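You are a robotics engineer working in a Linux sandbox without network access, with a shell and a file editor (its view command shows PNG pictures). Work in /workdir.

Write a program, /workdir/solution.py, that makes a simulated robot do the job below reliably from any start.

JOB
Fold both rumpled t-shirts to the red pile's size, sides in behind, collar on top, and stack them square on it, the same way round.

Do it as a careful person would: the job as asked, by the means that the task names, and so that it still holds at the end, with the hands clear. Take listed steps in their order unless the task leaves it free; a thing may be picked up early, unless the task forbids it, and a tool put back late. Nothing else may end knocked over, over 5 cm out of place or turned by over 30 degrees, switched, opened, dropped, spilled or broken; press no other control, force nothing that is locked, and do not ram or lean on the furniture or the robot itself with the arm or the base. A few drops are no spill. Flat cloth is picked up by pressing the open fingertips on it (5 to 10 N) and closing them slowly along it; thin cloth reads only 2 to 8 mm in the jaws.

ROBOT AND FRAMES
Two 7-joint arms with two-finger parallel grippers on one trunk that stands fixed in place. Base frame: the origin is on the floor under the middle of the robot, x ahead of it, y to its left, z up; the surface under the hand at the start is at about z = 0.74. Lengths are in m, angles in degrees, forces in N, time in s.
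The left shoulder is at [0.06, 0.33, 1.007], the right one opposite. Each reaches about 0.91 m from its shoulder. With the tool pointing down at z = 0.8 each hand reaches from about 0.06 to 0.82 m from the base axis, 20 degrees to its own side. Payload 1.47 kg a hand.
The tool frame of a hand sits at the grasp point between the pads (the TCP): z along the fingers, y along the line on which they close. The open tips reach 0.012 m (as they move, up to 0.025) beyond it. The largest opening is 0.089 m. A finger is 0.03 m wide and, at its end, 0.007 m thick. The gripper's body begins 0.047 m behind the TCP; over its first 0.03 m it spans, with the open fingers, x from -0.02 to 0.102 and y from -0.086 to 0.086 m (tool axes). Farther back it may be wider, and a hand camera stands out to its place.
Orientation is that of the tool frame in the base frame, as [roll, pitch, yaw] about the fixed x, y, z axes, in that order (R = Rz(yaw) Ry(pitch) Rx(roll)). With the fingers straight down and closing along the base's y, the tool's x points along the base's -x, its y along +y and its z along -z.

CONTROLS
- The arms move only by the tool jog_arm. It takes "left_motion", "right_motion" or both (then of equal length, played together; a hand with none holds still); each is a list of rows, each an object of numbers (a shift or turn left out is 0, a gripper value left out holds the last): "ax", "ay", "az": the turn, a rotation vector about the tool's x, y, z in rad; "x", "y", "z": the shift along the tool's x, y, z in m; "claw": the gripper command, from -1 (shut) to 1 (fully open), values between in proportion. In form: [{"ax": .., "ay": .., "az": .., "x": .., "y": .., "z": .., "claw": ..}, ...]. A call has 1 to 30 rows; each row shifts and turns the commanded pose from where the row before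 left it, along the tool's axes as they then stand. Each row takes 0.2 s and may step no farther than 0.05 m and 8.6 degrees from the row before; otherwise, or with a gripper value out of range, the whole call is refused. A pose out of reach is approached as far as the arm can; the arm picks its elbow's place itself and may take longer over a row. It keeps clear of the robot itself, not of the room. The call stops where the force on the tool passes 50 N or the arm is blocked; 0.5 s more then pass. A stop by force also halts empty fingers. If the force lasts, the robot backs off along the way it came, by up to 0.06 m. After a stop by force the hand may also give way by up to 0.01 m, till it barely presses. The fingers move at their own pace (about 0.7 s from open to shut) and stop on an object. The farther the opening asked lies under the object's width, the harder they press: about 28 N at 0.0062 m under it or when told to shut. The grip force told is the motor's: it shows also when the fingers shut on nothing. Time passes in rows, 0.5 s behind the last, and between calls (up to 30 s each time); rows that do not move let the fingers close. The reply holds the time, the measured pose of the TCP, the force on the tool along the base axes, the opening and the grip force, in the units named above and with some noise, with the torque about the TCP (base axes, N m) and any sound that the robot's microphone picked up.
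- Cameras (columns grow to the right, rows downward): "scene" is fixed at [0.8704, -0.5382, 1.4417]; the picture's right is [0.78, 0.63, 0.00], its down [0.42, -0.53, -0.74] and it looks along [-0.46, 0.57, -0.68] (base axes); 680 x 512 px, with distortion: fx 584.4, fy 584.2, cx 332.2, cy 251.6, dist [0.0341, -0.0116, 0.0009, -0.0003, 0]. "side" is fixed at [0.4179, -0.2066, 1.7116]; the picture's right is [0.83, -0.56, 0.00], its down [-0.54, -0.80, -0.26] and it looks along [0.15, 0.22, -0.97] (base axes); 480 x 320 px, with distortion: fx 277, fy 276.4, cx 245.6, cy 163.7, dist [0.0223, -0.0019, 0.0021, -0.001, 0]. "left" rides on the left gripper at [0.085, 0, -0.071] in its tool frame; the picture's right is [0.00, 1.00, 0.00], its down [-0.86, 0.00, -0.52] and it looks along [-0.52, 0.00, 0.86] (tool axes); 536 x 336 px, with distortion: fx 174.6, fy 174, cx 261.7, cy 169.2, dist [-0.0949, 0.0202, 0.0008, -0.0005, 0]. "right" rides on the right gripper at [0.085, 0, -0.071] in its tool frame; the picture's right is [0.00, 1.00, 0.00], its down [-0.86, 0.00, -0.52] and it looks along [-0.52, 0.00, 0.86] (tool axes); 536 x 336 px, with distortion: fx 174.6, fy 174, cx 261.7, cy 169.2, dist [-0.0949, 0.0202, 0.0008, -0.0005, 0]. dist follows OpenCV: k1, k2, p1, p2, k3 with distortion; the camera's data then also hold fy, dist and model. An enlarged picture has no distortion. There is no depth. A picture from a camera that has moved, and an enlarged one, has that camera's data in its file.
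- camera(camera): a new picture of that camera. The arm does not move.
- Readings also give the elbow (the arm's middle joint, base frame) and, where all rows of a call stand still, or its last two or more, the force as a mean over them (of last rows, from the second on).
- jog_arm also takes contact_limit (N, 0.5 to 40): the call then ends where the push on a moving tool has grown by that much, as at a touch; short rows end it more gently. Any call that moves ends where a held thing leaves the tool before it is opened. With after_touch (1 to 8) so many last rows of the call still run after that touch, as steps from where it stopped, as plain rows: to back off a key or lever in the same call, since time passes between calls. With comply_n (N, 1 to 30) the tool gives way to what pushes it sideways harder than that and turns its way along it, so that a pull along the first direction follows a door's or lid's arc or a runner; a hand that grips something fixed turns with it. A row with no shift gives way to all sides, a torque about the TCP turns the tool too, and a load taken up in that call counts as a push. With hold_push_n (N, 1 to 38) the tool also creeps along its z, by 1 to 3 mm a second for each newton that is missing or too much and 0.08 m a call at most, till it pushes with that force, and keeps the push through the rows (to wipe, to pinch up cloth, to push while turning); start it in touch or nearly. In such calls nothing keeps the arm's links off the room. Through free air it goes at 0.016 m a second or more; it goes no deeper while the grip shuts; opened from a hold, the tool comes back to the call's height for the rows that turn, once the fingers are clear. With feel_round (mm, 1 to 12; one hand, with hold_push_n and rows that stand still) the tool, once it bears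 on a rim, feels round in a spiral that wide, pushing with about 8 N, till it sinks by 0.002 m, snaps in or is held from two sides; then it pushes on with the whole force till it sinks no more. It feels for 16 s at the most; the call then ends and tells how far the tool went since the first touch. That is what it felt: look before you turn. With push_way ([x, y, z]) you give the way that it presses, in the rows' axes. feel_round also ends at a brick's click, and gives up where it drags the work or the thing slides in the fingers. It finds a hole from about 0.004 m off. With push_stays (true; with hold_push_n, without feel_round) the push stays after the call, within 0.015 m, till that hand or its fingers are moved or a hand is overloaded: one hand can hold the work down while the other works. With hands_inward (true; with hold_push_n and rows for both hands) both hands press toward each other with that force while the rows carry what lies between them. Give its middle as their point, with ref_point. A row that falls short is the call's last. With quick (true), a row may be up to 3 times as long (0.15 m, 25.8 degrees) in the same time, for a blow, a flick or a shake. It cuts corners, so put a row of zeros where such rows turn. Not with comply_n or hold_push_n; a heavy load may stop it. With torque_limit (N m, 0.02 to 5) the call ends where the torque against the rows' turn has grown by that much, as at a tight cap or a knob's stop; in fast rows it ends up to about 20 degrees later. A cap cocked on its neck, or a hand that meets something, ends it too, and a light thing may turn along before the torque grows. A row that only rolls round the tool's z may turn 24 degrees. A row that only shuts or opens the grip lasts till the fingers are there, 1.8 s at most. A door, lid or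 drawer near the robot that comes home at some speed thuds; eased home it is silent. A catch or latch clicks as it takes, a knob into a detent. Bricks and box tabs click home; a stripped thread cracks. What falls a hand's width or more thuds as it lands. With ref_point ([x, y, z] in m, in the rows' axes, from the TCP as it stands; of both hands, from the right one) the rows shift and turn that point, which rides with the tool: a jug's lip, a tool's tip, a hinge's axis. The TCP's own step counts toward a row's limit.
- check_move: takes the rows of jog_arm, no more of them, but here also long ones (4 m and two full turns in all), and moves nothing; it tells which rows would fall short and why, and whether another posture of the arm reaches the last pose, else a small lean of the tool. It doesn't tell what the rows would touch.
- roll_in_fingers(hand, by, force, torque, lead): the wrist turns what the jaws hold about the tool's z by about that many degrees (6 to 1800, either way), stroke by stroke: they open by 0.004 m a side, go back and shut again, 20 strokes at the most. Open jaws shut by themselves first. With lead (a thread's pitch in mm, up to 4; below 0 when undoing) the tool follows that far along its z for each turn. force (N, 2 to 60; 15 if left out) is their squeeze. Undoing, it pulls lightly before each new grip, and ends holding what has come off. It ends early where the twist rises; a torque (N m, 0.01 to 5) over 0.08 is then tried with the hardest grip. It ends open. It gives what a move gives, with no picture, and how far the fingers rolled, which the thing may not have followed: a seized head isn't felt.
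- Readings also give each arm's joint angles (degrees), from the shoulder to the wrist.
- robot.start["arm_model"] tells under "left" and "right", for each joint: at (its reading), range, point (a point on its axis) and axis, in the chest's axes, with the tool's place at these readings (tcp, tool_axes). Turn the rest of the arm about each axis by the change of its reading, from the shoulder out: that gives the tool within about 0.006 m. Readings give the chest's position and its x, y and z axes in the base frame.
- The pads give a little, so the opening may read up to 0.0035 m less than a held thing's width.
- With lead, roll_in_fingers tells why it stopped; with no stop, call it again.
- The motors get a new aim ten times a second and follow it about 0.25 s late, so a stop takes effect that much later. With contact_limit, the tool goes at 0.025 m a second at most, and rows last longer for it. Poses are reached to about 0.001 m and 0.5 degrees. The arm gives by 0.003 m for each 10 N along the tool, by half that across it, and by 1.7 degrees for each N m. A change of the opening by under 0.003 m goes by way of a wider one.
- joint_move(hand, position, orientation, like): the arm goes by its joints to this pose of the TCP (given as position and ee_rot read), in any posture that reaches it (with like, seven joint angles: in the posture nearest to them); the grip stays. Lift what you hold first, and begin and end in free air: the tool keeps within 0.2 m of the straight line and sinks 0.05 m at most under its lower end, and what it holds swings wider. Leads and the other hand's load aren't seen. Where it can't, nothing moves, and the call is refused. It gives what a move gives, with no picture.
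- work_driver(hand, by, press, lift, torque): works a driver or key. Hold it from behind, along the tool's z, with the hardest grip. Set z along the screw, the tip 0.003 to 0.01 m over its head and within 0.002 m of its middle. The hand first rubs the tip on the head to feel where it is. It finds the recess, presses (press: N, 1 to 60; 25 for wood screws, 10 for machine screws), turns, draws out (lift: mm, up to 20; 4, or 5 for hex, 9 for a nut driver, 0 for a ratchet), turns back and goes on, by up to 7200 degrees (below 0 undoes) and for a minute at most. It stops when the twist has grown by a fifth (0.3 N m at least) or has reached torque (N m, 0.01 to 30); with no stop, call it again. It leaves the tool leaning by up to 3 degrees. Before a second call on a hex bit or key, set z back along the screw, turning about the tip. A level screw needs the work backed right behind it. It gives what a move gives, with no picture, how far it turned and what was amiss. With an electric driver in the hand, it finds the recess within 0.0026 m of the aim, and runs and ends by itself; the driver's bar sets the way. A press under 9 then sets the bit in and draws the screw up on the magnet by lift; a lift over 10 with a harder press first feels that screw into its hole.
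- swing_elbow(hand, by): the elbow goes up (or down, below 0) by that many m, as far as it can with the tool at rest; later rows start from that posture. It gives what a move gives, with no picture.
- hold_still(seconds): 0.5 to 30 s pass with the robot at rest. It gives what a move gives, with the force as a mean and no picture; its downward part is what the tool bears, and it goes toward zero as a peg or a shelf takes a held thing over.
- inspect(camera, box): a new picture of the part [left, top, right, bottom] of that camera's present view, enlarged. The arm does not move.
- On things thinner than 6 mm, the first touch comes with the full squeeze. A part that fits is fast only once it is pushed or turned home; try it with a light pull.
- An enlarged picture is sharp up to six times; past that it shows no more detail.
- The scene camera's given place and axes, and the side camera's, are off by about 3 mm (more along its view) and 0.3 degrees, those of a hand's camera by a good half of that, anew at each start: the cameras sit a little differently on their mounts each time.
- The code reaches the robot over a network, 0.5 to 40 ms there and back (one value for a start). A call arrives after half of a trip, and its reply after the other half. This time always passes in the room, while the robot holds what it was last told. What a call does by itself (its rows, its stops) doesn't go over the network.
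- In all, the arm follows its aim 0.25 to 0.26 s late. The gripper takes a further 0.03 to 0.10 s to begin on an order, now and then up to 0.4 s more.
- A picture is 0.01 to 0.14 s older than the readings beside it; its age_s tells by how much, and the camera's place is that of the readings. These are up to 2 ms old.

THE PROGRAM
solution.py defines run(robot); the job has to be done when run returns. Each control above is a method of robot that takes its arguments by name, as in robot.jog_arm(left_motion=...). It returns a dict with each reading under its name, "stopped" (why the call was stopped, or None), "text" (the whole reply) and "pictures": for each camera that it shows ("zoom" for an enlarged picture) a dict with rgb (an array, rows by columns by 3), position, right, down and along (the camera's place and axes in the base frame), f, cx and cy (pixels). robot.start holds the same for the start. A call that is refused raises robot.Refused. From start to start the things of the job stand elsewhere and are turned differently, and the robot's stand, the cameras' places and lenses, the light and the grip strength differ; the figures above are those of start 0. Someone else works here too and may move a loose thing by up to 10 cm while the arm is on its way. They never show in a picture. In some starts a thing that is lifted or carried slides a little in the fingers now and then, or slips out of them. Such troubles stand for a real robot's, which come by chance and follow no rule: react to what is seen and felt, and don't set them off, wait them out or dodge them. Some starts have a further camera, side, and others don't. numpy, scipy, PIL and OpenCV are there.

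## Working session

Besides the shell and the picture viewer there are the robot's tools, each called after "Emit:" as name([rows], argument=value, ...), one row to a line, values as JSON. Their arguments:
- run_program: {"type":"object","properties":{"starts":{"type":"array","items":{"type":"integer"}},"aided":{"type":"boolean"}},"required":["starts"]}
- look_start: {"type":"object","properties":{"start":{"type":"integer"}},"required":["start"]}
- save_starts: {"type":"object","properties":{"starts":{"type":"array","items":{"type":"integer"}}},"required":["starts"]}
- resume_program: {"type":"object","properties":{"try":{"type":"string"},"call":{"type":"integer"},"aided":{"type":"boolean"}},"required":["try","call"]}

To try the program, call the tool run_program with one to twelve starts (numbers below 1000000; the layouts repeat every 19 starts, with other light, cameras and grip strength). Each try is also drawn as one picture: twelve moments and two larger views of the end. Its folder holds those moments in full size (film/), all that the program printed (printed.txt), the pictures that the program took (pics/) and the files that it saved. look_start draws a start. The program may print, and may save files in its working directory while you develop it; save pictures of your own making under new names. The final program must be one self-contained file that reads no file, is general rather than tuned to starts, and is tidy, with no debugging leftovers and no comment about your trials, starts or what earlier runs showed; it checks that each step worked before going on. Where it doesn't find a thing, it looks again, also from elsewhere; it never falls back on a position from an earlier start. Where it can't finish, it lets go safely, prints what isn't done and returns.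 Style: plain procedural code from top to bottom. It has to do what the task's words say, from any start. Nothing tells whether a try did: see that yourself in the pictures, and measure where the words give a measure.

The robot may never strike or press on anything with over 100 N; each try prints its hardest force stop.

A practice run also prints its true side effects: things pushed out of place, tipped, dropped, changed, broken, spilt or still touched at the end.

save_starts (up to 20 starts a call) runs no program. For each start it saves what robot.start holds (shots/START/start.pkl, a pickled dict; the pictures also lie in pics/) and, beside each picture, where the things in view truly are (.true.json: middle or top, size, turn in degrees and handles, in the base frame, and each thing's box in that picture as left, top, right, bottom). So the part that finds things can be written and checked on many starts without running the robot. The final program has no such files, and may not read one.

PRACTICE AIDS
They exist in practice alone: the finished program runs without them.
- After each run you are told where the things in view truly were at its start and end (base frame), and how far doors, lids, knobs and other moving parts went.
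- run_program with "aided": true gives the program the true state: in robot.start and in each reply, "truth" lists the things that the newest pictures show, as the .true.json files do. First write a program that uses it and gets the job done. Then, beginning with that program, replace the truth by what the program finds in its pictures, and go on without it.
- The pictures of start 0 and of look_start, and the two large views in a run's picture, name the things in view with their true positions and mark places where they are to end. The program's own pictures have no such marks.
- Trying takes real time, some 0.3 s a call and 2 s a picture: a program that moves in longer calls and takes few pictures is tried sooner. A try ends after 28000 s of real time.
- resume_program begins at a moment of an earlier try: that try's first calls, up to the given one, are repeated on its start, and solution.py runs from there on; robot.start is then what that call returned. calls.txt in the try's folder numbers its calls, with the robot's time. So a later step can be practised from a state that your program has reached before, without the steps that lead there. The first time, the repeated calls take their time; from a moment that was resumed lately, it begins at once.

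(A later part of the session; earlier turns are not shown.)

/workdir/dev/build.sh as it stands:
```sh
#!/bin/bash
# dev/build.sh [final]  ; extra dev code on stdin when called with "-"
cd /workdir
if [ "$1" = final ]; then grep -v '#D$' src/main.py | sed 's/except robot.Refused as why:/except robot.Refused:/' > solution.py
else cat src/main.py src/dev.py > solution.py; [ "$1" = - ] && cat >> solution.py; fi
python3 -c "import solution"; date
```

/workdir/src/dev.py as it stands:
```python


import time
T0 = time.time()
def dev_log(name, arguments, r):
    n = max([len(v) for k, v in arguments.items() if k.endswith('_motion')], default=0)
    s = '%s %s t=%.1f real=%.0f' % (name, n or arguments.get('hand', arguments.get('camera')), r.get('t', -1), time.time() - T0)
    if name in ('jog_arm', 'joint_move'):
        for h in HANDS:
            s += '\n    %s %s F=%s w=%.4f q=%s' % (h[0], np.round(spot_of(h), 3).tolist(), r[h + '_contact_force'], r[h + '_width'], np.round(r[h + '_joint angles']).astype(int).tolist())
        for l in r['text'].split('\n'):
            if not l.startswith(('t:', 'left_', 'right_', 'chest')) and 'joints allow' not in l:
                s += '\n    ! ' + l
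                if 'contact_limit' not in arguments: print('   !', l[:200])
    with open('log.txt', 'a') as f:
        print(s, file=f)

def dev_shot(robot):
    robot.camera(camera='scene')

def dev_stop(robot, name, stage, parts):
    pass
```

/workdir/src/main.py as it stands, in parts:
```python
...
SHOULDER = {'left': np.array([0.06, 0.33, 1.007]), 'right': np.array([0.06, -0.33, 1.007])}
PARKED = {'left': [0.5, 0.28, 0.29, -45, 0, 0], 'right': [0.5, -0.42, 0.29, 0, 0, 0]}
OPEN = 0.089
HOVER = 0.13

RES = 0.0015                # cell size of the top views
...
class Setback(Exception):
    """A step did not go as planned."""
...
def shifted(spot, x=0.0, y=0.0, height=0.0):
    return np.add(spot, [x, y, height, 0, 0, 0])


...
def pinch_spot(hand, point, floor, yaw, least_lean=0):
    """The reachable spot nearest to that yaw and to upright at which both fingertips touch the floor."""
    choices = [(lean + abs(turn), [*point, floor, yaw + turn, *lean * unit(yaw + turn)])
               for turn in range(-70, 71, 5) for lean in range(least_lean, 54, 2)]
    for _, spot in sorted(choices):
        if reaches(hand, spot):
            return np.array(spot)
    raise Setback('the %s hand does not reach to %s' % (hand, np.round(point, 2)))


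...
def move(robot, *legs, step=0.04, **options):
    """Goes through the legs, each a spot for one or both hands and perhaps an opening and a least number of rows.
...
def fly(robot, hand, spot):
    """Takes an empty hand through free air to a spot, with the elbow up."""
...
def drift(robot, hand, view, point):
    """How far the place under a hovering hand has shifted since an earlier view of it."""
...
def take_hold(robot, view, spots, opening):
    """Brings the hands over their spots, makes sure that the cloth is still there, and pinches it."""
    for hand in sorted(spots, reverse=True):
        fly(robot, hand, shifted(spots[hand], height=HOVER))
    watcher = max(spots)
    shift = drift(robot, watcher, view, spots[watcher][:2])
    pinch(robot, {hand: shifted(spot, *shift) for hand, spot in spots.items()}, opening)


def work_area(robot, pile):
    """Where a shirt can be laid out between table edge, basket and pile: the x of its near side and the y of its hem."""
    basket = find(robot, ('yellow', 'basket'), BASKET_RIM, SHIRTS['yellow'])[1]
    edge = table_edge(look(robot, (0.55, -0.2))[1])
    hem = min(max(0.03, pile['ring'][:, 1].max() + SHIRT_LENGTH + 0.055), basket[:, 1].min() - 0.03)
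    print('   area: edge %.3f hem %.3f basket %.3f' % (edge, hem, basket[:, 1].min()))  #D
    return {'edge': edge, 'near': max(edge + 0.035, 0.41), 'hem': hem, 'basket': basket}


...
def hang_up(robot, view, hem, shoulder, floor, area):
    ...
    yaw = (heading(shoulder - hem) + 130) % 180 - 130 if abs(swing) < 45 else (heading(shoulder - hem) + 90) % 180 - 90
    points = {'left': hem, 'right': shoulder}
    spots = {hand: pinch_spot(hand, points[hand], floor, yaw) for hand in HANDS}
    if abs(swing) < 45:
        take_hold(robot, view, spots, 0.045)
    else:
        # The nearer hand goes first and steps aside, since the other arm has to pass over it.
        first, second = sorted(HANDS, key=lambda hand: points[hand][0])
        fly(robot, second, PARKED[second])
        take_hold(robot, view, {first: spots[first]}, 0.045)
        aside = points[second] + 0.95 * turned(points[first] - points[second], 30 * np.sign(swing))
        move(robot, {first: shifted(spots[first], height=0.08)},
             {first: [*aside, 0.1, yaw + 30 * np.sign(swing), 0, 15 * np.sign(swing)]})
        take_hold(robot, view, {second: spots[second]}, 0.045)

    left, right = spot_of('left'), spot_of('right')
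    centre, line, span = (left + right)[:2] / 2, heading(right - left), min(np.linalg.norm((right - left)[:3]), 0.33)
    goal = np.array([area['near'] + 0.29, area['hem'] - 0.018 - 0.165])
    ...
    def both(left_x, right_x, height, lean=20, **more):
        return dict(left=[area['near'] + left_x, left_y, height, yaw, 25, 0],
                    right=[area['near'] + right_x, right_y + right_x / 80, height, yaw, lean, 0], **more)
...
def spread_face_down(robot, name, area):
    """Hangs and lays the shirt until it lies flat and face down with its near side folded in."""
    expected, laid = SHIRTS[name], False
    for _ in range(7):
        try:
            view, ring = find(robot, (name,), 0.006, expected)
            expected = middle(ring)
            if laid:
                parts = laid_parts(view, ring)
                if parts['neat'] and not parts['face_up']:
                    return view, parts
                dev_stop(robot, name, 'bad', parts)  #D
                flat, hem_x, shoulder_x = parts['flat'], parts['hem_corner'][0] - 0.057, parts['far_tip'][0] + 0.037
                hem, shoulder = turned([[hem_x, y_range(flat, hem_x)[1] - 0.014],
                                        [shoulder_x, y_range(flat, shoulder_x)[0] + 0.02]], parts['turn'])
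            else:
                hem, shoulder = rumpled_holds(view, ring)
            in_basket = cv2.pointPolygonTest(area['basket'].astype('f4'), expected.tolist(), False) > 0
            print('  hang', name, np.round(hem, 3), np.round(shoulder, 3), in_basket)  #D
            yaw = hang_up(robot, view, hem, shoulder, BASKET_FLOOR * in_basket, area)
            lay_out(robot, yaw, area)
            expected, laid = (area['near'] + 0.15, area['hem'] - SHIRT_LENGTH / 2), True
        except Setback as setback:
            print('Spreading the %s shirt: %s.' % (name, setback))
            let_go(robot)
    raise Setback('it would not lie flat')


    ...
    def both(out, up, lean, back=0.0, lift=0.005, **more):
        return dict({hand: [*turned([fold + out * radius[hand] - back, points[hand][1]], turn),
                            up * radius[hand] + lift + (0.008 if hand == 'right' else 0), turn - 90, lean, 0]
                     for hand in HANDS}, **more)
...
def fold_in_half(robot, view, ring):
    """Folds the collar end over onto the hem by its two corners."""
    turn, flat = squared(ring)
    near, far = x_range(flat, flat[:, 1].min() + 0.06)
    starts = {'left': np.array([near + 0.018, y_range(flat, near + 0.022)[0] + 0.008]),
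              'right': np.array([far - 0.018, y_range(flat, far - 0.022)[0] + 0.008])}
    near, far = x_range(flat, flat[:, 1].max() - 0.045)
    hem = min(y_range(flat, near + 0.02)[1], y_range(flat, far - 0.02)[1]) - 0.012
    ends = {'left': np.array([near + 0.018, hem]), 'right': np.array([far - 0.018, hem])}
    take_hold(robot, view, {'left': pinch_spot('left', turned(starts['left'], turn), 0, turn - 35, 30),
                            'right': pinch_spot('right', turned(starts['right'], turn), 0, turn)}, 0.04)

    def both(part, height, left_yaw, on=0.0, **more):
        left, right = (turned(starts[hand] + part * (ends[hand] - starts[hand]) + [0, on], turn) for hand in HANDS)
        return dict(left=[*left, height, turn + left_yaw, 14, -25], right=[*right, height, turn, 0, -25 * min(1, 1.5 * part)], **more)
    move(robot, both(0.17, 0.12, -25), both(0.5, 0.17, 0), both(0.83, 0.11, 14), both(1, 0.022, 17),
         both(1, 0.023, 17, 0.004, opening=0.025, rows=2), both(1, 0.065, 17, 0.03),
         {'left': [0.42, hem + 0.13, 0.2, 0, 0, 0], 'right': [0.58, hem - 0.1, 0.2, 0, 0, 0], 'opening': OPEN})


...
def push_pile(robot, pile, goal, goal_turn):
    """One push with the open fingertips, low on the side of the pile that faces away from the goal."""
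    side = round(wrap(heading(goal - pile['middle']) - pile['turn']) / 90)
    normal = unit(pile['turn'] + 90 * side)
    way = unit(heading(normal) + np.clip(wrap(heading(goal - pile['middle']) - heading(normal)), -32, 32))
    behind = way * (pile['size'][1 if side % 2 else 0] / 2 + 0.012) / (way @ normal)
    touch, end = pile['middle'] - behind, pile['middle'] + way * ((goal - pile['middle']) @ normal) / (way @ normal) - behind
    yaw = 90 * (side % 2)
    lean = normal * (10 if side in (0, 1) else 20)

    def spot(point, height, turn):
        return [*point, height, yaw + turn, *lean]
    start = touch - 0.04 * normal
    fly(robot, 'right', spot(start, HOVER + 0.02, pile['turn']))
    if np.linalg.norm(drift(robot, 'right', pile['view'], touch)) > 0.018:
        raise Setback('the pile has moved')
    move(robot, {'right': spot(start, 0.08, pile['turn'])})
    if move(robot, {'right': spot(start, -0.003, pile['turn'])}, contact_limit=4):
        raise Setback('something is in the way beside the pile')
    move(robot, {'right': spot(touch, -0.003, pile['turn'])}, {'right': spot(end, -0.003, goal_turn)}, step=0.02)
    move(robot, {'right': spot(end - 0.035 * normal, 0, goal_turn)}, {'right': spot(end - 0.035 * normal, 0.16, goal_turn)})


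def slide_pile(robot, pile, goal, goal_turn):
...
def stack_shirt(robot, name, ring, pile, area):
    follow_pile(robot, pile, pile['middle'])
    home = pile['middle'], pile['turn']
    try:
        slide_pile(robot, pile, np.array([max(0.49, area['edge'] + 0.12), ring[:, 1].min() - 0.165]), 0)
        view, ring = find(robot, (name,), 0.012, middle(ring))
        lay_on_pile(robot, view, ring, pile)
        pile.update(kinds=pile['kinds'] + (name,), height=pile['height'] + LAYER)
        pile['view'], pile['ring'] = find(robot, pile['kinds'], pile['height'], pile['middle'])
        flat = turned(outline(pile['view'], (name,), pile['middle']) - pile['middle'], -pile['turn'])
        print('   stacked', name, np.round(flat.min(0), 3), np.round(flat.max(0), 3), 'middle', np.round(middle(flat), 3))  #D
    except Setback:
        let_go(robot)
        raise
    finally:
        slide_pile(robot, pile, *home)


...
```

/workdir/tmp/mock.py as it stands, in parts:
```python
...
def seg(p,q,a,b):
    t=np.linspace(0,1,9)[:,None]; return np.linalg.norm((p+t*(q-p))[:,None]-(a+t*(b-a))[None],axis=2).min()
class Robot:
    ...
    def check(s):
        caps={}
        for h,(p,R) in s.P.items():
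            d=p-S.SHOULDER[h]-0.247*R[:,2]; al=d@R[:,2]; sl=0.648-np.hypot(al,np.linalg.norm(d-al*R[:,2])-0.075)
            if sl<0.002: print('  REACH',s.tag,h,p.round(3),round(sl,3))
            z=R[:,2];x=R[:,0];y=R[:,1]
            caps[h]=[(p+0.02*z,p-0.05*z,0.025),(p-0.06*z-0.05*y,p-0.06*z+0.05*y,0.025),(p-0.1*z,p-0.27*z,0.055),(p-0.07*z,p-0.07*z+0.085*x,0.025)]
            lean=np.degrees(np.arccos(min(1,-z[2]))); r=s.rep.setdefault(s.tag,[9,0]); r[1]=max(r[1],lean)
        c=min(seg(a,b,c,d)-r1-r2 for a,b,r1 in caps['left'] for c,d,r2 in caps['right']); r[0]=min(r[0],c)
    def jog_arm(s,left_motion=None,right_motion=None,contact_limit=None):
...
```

```bash
cd /workdir; python3 - <<'E'
s=open('src/main.py').read()
s=s.replace("""    fly(robot, 'right', spot(start, HOVER + 0.02, pile['turn']))
    if np.linalg.norm(drift(robot, 'right', pile['view'], touch)) > 0.018:
        raise Setback('the pile has moved')
    move(robot, {'right': spot(start, 0.08, pile['turn'])})
""","""    fly(robot, 'right', spot(start, 0.22, pile['turn']))
    drift(robot, 'right', pile['view'], touch)
    move(robot, {'right': spot(start, 0.085, pile['turn'])})
""")
s=s.replace("""        raise Setback('something is in the way beside the pile')
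""","""        raise Setback('something is in the way beside the pile')
    pile.setdefault('home', (pile['middle'], pile['turn']))
""")
s=s.replace("""    home = pile['middle'], pile['turn']
""","")
s=s.replace("""        slide_pile(robot, pile, *home)
""","""        if 'home' in pile:
            slide_pile(robot, pile, *pile['home'])
            del pile['home']
""")
s=s.replace("turn + left_yaw, 14, -25]","turn + left_yaw, 19, -25]")
open('src/main.py','w').write(s)
s=open('src/dev.py').read()
s=s.replace("if not l.startswith(","if l and not l.startswith(")
open('src/dev.py','w').write(s)
E
dev/build.sh; python3 tmp/mock.py 18 13 12 2>&1 | grep -v drift | cut -c1-260
dev/build.sh - <<'E'

_laid = laid_parts
COUNT = []
def laid_parts(view, ring):
    p = _laid(view, ring)
    COUNT.append(1)
    p['neat'] = True
    p['face_up'] = len(COUNT) == 1
    return p
E
```

```text
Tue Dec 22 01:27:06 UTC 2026
===== 18
   area: edge 0.198 hem -0.012 basket 0.018
  hang cream [ 0.34  -0.351] [ 0.626 -0.363] False
   span 0.373 0.004 0.004
   laid: turn 1.0 length 0.435 width 0.272 near 0.412 hem -0.013 tips [[0.068, 0.002], [0.171, 0.0]] cuff [0.327 0.106] print 0.0000 0.0000 neat True
   size cream [0.206 0.432] fill 0.83
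   size cream [0.223 0.217] fill 0.86
   pile [ 0.423 -0.573] 0.0 expected [ 0.423 -0.573]
   pile [ 0.49  -0.371] 0.0 expected [ 0.49  -0.371]
   stacked cream [-0.106 -0.115] [0.117 0.125] middle [0.002 0.001]
   pile [ 0.423 -0.573] 0.0 expected [ 0.423 -0.573]
   area: edge 0.198 hem -0.012 basket 0.018
  hang yellow [0.621 0.17 ] [0.327 0.07 ] False
   span 0.373 0.004 0.004
   laid: turn 1.3 length 0.438 width 0.274 near 0.410 hem -0.014 tips [[0.071, 0.001], [0.175, 0.0]] cuff [0.328 0.104] print 0.0000 0.0000 neat False
   size yellow [0.205 0.436] fill 0.85
   size yellow [0.224 0.22 ] fill 0.86
   pile [ 0.423 -0.573] 0.0 expected [ 0.423 -0.573]
   pile [ 0.489 -0.37 ] 0.0 expected [ 0.49  -0.371]
   stacked yellow [-0.101 -0.114] [0.118 0.123] middle [0.003 0.001]
   pile [ 0.425 -0.573] 0.0 expected [ 0.423 -0.573]
sim 248 cpu 21 {'': (0.465, 7), 'area': (0.35, 12), 'hang_up': (0.083, 29), 'lay_out': (0.202, 31), '-': (0.25, 14), 'fold_far_side': (0.149, 25), 'fold_in_half': (0.021, 34), 'push_pile': (0.273, 20), 'lay_on_pile': (0.053, 33)}
===== 13
   area: edge 0.297 hem 0.030 basket 0.063
  hang cream [ 0.397 -0.383] [ 0.684 -0.376] False
   span 0.373 0.004 0.004
   laid: turn 1.0 length 0.435 width 0.272 near 0.413 hem 0.029 tips [[0.068, 0.002], [0.171, 0.0]] cuff [0.327 0.106] print 0.0000 0.0000 neat True
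   size cream [0.206 0.432] fill 0.83
   size cream [0.223 0.217] fill 0.86
   pile [ 0.519 -0.622] 1.0 expected [ 0.52  -0.622]
   pile [ 0.49  -0.329] 1.0 expected [ 0.49  -0.329]
   stacked cream [-0.108 -0.117] [0.116 0.124] middle [0.002 0.001]
   pile [ 0.519 -0.622] 1.0 expected [ 0.519 -0.622]
   area: edge 0.297 hem 0.030 basket 0.063
  hang yellow [0.689 0.145] [0.383 0.108] True
   span 0.373 0.004 0.004
   laid: turn 1.3 length 0.438 width 0.274 near 0.411 hem 0.028 tips [[0.071, 0.001], [0.175, 0.0]] cuff [0.328 0.104] print 0.0000 0.0000 neat False
   size yellow [0.205 0.436] fill 0.85
   size yellow [0.224 0.22 ] fill 0.86
   pile [ 0.519 -0.622] 1.0 expected [ 0.519 -0.622]
   pile [ 0.491 -0.329] 1.0 expected [ 0.49  -0.329]
   stacked yellow [-0.104 -0.115] [0.116 0.121] middle [0.003 0.001]
   pile [ 0.517 -0.621] 1.0 expected [ 0.519 -0.622]
sim 244 cpu 20 {'': (0.465, 7), 'area': (0.35, 12), 'hang_up': (0.045, 33), 'lay_out': (0.202, 28), '-': (0.208, 14), 'fold_far_side': (0.149, 25), 'fold_in_half': (0.021, 31), 'push_pile': (0.24, 20), 'lay_on_pile': (0.053, 30)}
===== 12
   area: edge 0.343 hem 0.050 basket 0.169
  hang cream [ 0.407 -0.264] [ 0.692 -0.316] False
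   span 0.373 0.004 0.004
   laid: turn 1.0 length 0.435 width 0.272 near 0.413 hem 0.050 tips [[0.07, 0.0], [0.176, 0.0]] cuff [0.327 0.106] print 0.0000 0.0000 neat False
   size cream [0.204 0.433] fill 0.84
   size cream [0.223 0.216] fill 0.86
   pile [ 0.566 -0.525] 1.8 expected [ 0.566 -0.525]
   pile [ 0.49  -0.308] 1.8 expected [ 0.49  -0.308]
   stacked cream [-0.109 -0.118] [0.113 0.123] middle [0.002 0.001]
   pile [ 0.565 -0.525] 1.8 expected [ 0.566 -0.525]
   area: edge 0.343 hem 0.084 basket 0.169
  hang yellow [0.776 0.281] [0.474 0.222] True
   span 0.373 0.004 0.004
   laid: turn 1.3 length 0.437 width 0.274 near 0.412 hem 0.082 tips [[0.074, 0.0], [0.177, 0.001]] cuff [0.328 0.105] print 0.0000 0.0000 neat False
   size yellow [0.205 0.434] fill 0.85
   size yellow [0.225 0.22 ] fill 0.85
   pile [ 0.565 -0.525] 1.8 expected [ 0.565 -0.525]
   pile [ 0.491 -0.275] 1.8 expected [ 0.49  -0.275]
   stacked yellow [-0.105 -0.116] [0.116 0.12 ] middle [0.003 0.001]
   pile [ 0.562 -0.525] 1.8 expected [ 0.565 -0.525]
sim 247 cpu 21 {'': (0.465, 14), 'area': (0.35, 18), 'hang_up': (-0.055, 24), 'lay_out': (0.202, 26), '-': (0.154, 14), 'fold_far_side': (0.149, 25), 'fold_in_half': (0.018, 31), 'push_pile': (0.195, 20), 'lay_on_pile': (0.052, 30)}
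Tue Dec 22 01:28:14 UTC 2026
```

```bash
cd /workdir; python3 - <<'E'
s=open('src/main.py').read()
s=s.replace("        fly(robot, second, PARKED[second])\n","        fly(robot, second, [*points[first] + [0.25, 0.15 if second == 'left' else -0.2], 0.32, 0, 0, 0])\n")
s=s.replace("'basket': basket}","'basket': cv2.convexHull(basket.astype('f4'))}").replace("area['basket'].astype('f4'), expected","area['basket'], expected")
open('src/main.py','w').write(s)
s=open('tmp/mock.py').read()
s=s.replace("            lean=np.degrees","""            W=p-0.247*z; sh=S.SHOULDER[h]; o=W-sh; o=o-(o@z)*z; W2=W-0.075*o/np.linalg.norm(o); D=W2-sh; n=np.linalg.norm(D); u=D/n; v=np.array([0,0,1.])-u[2]*u; v/=np.linalg.norm(v)
            a=(0.09-0.1225+n*n)/(2*n); E=sh+a*u+np.sqrt(max(0.09-a*a,0))*v; caps[h]+=[(sh,E,0.055),(E,W2,0.05)]
            lean=np.degrees""")
s=s.replace("""c=min(seg(a,b,c,d)-r1-r2 for a,b,r1 in caps['left'] for c,d,r2 in caps['right']); r[0]=min(r[0],c)""","""c,i,j=min((seg(a,b,c,d)-r1-r2,i,j) for i,(a,b,r1) in enumerate(caps['left']) for j,(c,d,r2) in enumerate(caps['right'])); r[0]=min(r[0],c)
        if c<0.015: print('  CLOSE',s.tag,round(c,3),i,j,s.P['left'][0].round(2),s.P['right'][0].round(2))""")
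open('tmp/mock.py','w').write(s)
E
dev/build.sh; (python3 tmp/mock.py 18 13 12 0 > tmp/m1.txt 2>&1 & python3 tmp/mock.py 9 1 10 16 > tmp/m2.txt 2>&1; wait); cat tmp/m1.txt tmp/m2.txt | grep -E "====|CLOSE|REACH|J7|sim|Not|Error|hang y" | cut -c1-260
```

```text
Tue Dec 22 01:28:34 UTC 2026
===== 18
  CLOSE hang_up 0.002 2 4 [ 0.33 -0.35  0.9 ] [ 0.59 -0.55  1.08]
  hang yellow [0.621 0.17 ] [0.327 0.07 ] True
sim 248 cpu 26 {'': (0.465, 7), 'area': (0.35, 12), 'hang_up': (0.002, 29), 'lay_out': (0.202, 31), '-': (0.25, 14), 'fold_far_side': (0.149, 25), 'fold_in_half': (0.016, 34), 'push_pile': (0.273, 20), 'lay_on_pile': (0.022, 33)}
===== 13
  CLOSE hang_up -0.039 2 4 [ 0.38 -0.38  0.9 ] [ 0.65 -0.58  1.09]
  CLOSE hang_up -0.028 2 4 [ 0.38 -0.38  0.86] [ 0.65 -0.58  1.09]
  CLOSE hang_up -0.01 2 4 [ 0.38 -0.38  0.83] [ 0.65 -0.58  1.09]
  CLOSE hang_up 0.008 2 4 [ 0.38 -0.38  0.8 ] [ 0.65 -0.58  1.09]
  CLOSE hang_up 0.004 2 4 [ 0.38 -0.38  0.81] [ 0.65 -0.58  1.09]
  CLOSE hang_up -0.019 2 4 [ 0.38 -0.38  0.85] [ 0.65 -0.58  1.09]
  CLOSE fold_in_half 0.009 2 5 [ 0.42 -0.36  0.9 ] [ 0.57 -0.38  0.9 ]
  hang yellow [0.689 0.145] [0.383 0.108] True
  CLOSE fold_in_half 0.01 2 5 [ 0.42 -0.36  0.9 ] [ 0.57 -0.38  0.9 ]
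sim 244 cpu 25 {'': (0.465, 7), 'area': (0.35, 12), 'hang_up': (-0.039, 33), 'lay_out': (0.202, 28), '-': (0.208, 14), 'fold_far_side': (0.149, 25), 'fold_in_half': (0.009, 31), 'push_pile': (0.24, 20), 'lay_on_pile': (0.036, 30)}
===== 12
  CLOSE fold_in_half 0.015 2 5 [ 0.42 -0.34  0.9 ] [ 0.57 -0.36  0.9 ]
  hang yellow [0.776 0.281] [0.474 0.222] True
sim 247 cpu 25 {'': (0.465, 14), 'area': (0.35, 18), 'hang_up': (0.061, 24), 'lay_out': (0.202, 26), '-': (0.154, 14), 'fold_far_side': (0.149, 25), 'fold_in_half': (0.015, 31), 'push_pile': (0.195, 20), 'lay_on_pile': (0.042, 30)}
===== 0
  CLOSE hang_up 0.012 2 4 [ 0.45 -0.32  0.9 ] [ 0.71 -0.52  1.09]
  CLOSE fold_in_half 0.007 2 5 [ 0.43 -0.36  0.9 ] [ 0.59 -0.38  0.9 ]
  hang yellow [0.773 0.128] [0.476 0.103] True
  CLOSE fold_in_half 0.008 2 5 [ 0.43 -0.36  0.9 ] [ 0.59 -0.38  0.9 ]
sim 250 cpu 24 {'': (0.465, 19), 'area': (0.35, 19), 'hang_up': (0.012, 27), 'lay_out': (0.202, 30), '-': (0.209, 19), 'fold_far_side': (0.148, 25), 'fold_in_half': (0.007, 31), 'push_pile': (0.244, 20), 'lay_on_pile': (0.032, 30)}
===== 9
  CLOSE fold_in_half 0.014 3 2 [0.42 0.13 0.83] [0.58 0.13 0.83]
  hang yellow [0.557 0.251] [0.249 0.269] True
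  CLOSE fold_in_half 0.015 3 2 [0.42 0.14 0.79] [0.58 0.14 0.79]
  CLOSE fold_in_half 0.015 3 2 [0.42 0.14 0.79] [0.58 0.14 0.79]
  CLOSE fold_in_half 0.013 3 2 [0.42 0.15 0.81] [0.58 0.15 0.81]
  CLOSE fold_in_half 0.012 3 2 [0.42 0.17 0.83] [0.58 0.17 0.83]
sim 250 cpu 25 {'': (0.465, 7), 'area': (0.339, 12), 'hang_up': (0.071, 21), 'lay_out': (0.206, 25), '-': (0.108, 14), 'fold_far_side': (0.149, 25), 'fold_in_half': (0.012, 31), 'push_pile': (0.127, 20), 'lay_on_pile': (0.053, 30)}
===== 1
  CLOSE fold_in_half 0.015 2 5 [ 0.42 -0.34  0.9 ] [ 0.57 -0.36  0.9 ]
  hang yellow [0.615 0.296] [0.31 0.28] True
sim 247 cpu 25 {'': (0.465, 7), 'area': (0.348, 12), 'hang_up': (0.065, 24), 'lay_out': (0.202, 26), '-': (0.154, 14), 'fold_far_side': (0.149, 25), 'fold_in_half': (0.015, 31), 'push_pile': (0.182, 20), 'lay_on_pile': (0.042, 30)}
===== 10
  CLOSE hang_up -0.027 2 4 [ 0.28 -0.37  0.9 ] [ 0.53 -0.57  1.08]
  CLOSE hang_up -0.016 2 4 [ 0.28 -0.37  0.87] [ 0.53 -0.57  1.08]
  CLOSE hang_up -0.003 2 4 [ 0.28 -0.37  0.83] [ 0.53 -0.57  1.08]
  CLOSE hang_up 0.008 2 4 [ 0.28 -0.37  0.8 ] [ 0.53 -0.57  1.08]
  CLOSE hang_up 0.006 2 4 [ 0.28 -0.37  0.81] [ 0.53 -0.57  1.08]
  CLOSE hang_up -0.008 2 4 [ 0.28 -0.37  0.85] [ 0.53 -0.57  1.08]
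  CLOSE fold_in_half 0.009 2 5 [ 0.42 -0.36  0.9 ] [ 0.57 -0.38  0.9 ]
  hang yellow [0.596 0.196] [0.296 0.136] True
  CLOSE fold_in_half 0.01 2 5 [ 0.42 -0.36  0.9 ] [ 0.57 -0.38  0.9 ]
sim 252 cpu 25 {'': (0.465, 7), 'area': (0.35, 12), 'hang_up': (-0.027, 25), 'lay_out': (0.202, 28), '-': (0.208, 14), 'fold_far_side': (0.149, 25), 'fold_in_half': (0.009, 31), 'push_pile': (0.232, 20), 'lay_on_pile': (0.035, 30)}
===== 16
  hang yellow [0.624 0.303] [0.321 0.253] True
sim 250 cpu 24 {'': (0.465, 7), 'area': (0.35, 12), 'hang_up': (0.074, 23), 'lay_out': (0.202, 26), '-': (0.151, 14), 'fold_far_side': (0.149, 25), 'fold_in_half': (0.016, 31), 'push_pile': (0.176, 20), 'lay_on_pile': (0.043, 30)}
```

```bash
cd /workdir; python3 - <<'E'
s=open('src/main.py').read()
s=s.replace("        fly(robot, second, [*points[first] + [0.25, 0.15 if second == 'left' else -0.2], 0.32, 0, 0, 0])\n","        x, y = points[first]\n        fly(robot, second, [x + 0.25, y + 0.15, 0.32, 0, 0, 0] if second == 'left' else [0.38, y - 0.28, 0.29, 0, 0, 0])\n")
s=s.replace("""    for hand in sorted(spots, reverse=True):
        fly(robot, hand, shifted(spots[hand], height=HOVER))
    watcher = max(spots)
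""","""    watcher = 'right' if 'right' in spots else 'left'
    for hand in sorted(spots, key=lambda hand: hand != watcher):
        fly(robot, hand, shifted(spots[hand], height=0.13 if hand == watcher else 0.1))
""").replace("HOVER = 0.13\n","")
s=s.replace("0, turn - 35, 30)","0, turn - 45, 32)").replace("both(0.17, 0.12, -25)","both(0.17, 0.12, -30)")
open('src/main.py','w').write(s)
E
dev/build.sh; (python3 tmp/mock.py 13 0 > tmp/m1.txt 2>&1 & python3 tmp/mock.py 17 10 > tmp/m2.txt 2>&1; wait); cat tmp/m1.txt tmp/m2.txt | grep -E "====|CLOSE|REACH|J7|sim|Not|Error" | cut -c1-260
dev/build.sh - <<'E'

_laid = laid_parts
COUNT = []
def laid_parts(view, ring):
    p = _laid(view, ring)
    COUNT.append(1)
    p['neat'] = True
    p['face_up'] = len(COUNT) == 1
    return p
E
```

```text
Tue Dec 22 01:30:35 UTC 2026
===== 13
sim 244 cpu 27 {'': (0.465, 7), 'area': (0.35, 12), 'hang_up': (0.064, 33), 'lay_out': (0.202, 28), '-': (0.208, 14), 'fold_far_side': (0.149, 25), 'fold_in_half': (0.021, 32), 'push_pile': (0.24, 20), 'lay_on_pile': (0.052, 30)}
===== 0
sim 250 cpu 25 {'': (0.465, 19), 'area': (0.35, 19), 'hang_up': (0.083, 27), 'lay_out': (0.202, 30), '-': (0.209, 19), 'fold_far_side': (0.148, 25), 'fold_in_half': (0.019, 32), 'push_pile': (0.244, 20), 'lay_on_pile': (0.048, 30)}
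===== 17
  CLOSE hang_up -0.021 2 4 [ 0.25 -0.38  0.9 ] [ 0.38 -0.67  1.06]
  CLOSE hang_up -0.016 2 4 [ 0.25 -0.38  0.87] [ 0.38 -0.67  1.06]
  CLOSE hang_up -0.01 2 4 [ 0.25 -0.38  0.83] [ 0.38 -0.67  1.06]
  CLOSE hang_up -0.005 2 4 [ 0.25 -0.38  0.8 ] [ 0.38 -0.67  1.06]
  CLOSE hang_up -0.003 2 4 [ 0.25 -0.38  0.77] [ 0.38 -0.67  1.06]
  CLOSE hang_up -0.002 2 4 [ 0.25 -0.38  0.77] [ 0.38 -0.67  1.06]
  CLOSE hang_up -0.001 2 4 [ 0.25 -0.38  0.77] [ 0.38 -0.67  1.06]
  CLOSE hang_up -0.002 2 4 [ 0.25 -0.38  0.77] [ 0.38 -0.67  1.06]
  CLOSE hang_up -0.007 2 4 [ 0.25 -0.38  0.81] [ 0.38 -0.67  1.06]
  CLOSE hang_up -0.013 2 4 [ 0.25 -0.38  0.85] [ 0.38 -0.67  1.06]
sim 252 cpu 26 {'': (0.465, 7), 'area': (0.35, 12), 'hang_up': (-0.021, 25), 'lay_out': (0.202, 28), '-': (0.208, 14), 'fold_far_side': (0.149, 25), 'fold_in_half': (0.021, 32), 'push_pile': (0.232, 20), 'lay_on_pile': (0.051, 30)}
===== 10
sim 252 cpu 24 {'': (0.465, 7), 'area': (0.35, 12), 'hang_up': (0.02, 25), 'lay_out': (0.202, 28), '-': (0.208, 14), 'fold_far_side': (0.149, 25), 'fold_in_half': (0.021, 32), 'push_pile': (0.232, 20), 'lay_on_pile': (0.051, 30)}
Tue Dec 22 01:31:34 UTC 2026
```

```bash
cd /workdir; sed -i 's/choices = \[(lean + abs(turn), /choices = [(lean + 0.3 * abs(turn), /' src/main.py; dev/build.sh; (python3 tmp/mock.py 13 18 > tmp/m1.txt 2>&1 & python3 tmp/mock.py 17 10 > tmp/m2.txt 2>&1; wait); cat tmp/m1.txt tmp/m2.txt | grep -E "====|CLOSE|REACH|J7|sim|Not|Error" | cut -c1-260
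python3 - <<'E'
from solution import *
for p,y in [((0.26,-0.39),2),((0.46,-0.33),-3),((0.38,-0.35),12),((0.28,-0.37),-1),((0.4,-0.39),2),((0.43,-0.38),-45)]:
    print(p,np.round(pinch_spot('left',np.array(p),0,y),1))
print(np.round(pinch_spot('right',np.array([0.77,-0.27]),0,-90),1),np.round(pinch_spot('right',np.array([0.79,-0.27]),0,-90),1))
E
dev/build.sh - <<'E'

_laid = laid_parts
COUNT = []
def laid_parts(view, ring):
    p = _laid(view, ring)
    COUNT.append(1)
    p['neat'] = True
    p['face_up'] = len(COUNT) == 1
    return p
E
```

```text
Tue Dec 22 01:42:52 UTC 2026
===== 13
sim 243 cpu 24 {'': (0.465, 7), 'area': (0.35, 12), 'hang_up': (0.071, 25), 'lay_out': (0.202, 28), '-': (0.208, 14), 'fold_far_side': (0.149, 25), 'fold_in_half': (0.021, 32), 'push_pile': (0.24, 20), 'lay_on_pile': (0.052, 30)}
===== 18
sim 248 cpu 24 {'': (0.465, 7), 'area': (0.35, 12), 'hang_up': (0.084, 29), 'lay_out': (0.202, 31), '-': (0.25, 14), 'fold_far_side': (0.149, 25), 'fold_in_half': (0.019, 32), 'push_pile': (0.273, 20), 'lay_on_pile': (0.04, 33)}
===== 17
sim 252 cpu 26 {'': (0.465, 7), 'area': (0.35, 12), 'hang_up': (0.03, 25), 'lay_out': (0.202, 28), '-': (0.208, 14), 'fold_far_side': (0.149, 25), 'fold_in_half': (0.021, 32), 'push_pile': (0.232, 20), 'lay_on_pile': (0.051, 30)}
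===== 10
sim 252 cpu 24 {'': (0.465, 7), 'area': (0.35, 12), 'hang_up': (0.051, 25), 'lay_out': (0.202, 28), '-': (0.208, 14), 'fold_far_side': (0.149, 25), 'fold_in_half': (0.021, 32), 'push_pile': (0.232, 20), 'lay_on_pile': (0.051, 30)}
(0.26, -0.39) [  0.3  -0.4   0.  -28.   10.6  -5.6]
(0.46, -0.33) [  0.5  -0.3   0.  -18.   17.1  -5.6]
(0.38, -0.35) [  0.4  -0.4   0.  -23.   11.   -4.7]
(0.28, -0.37) [  0.3  -0.4   0.  -11.    9.8  -1.9]
(0.4, -0.39) [  0.4  -0.4   0.  -38.   17.3 -13.5]
(0.43, -0.38) [  0.4  -0.4   0.  -45.   15.6 -15.6]
[  0.8  -0.3   0.  -90.    0.   -0. ] [  0.8  -0.3   0.  -50.    5.1  -6.1]
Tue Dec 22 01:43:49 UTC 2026
```

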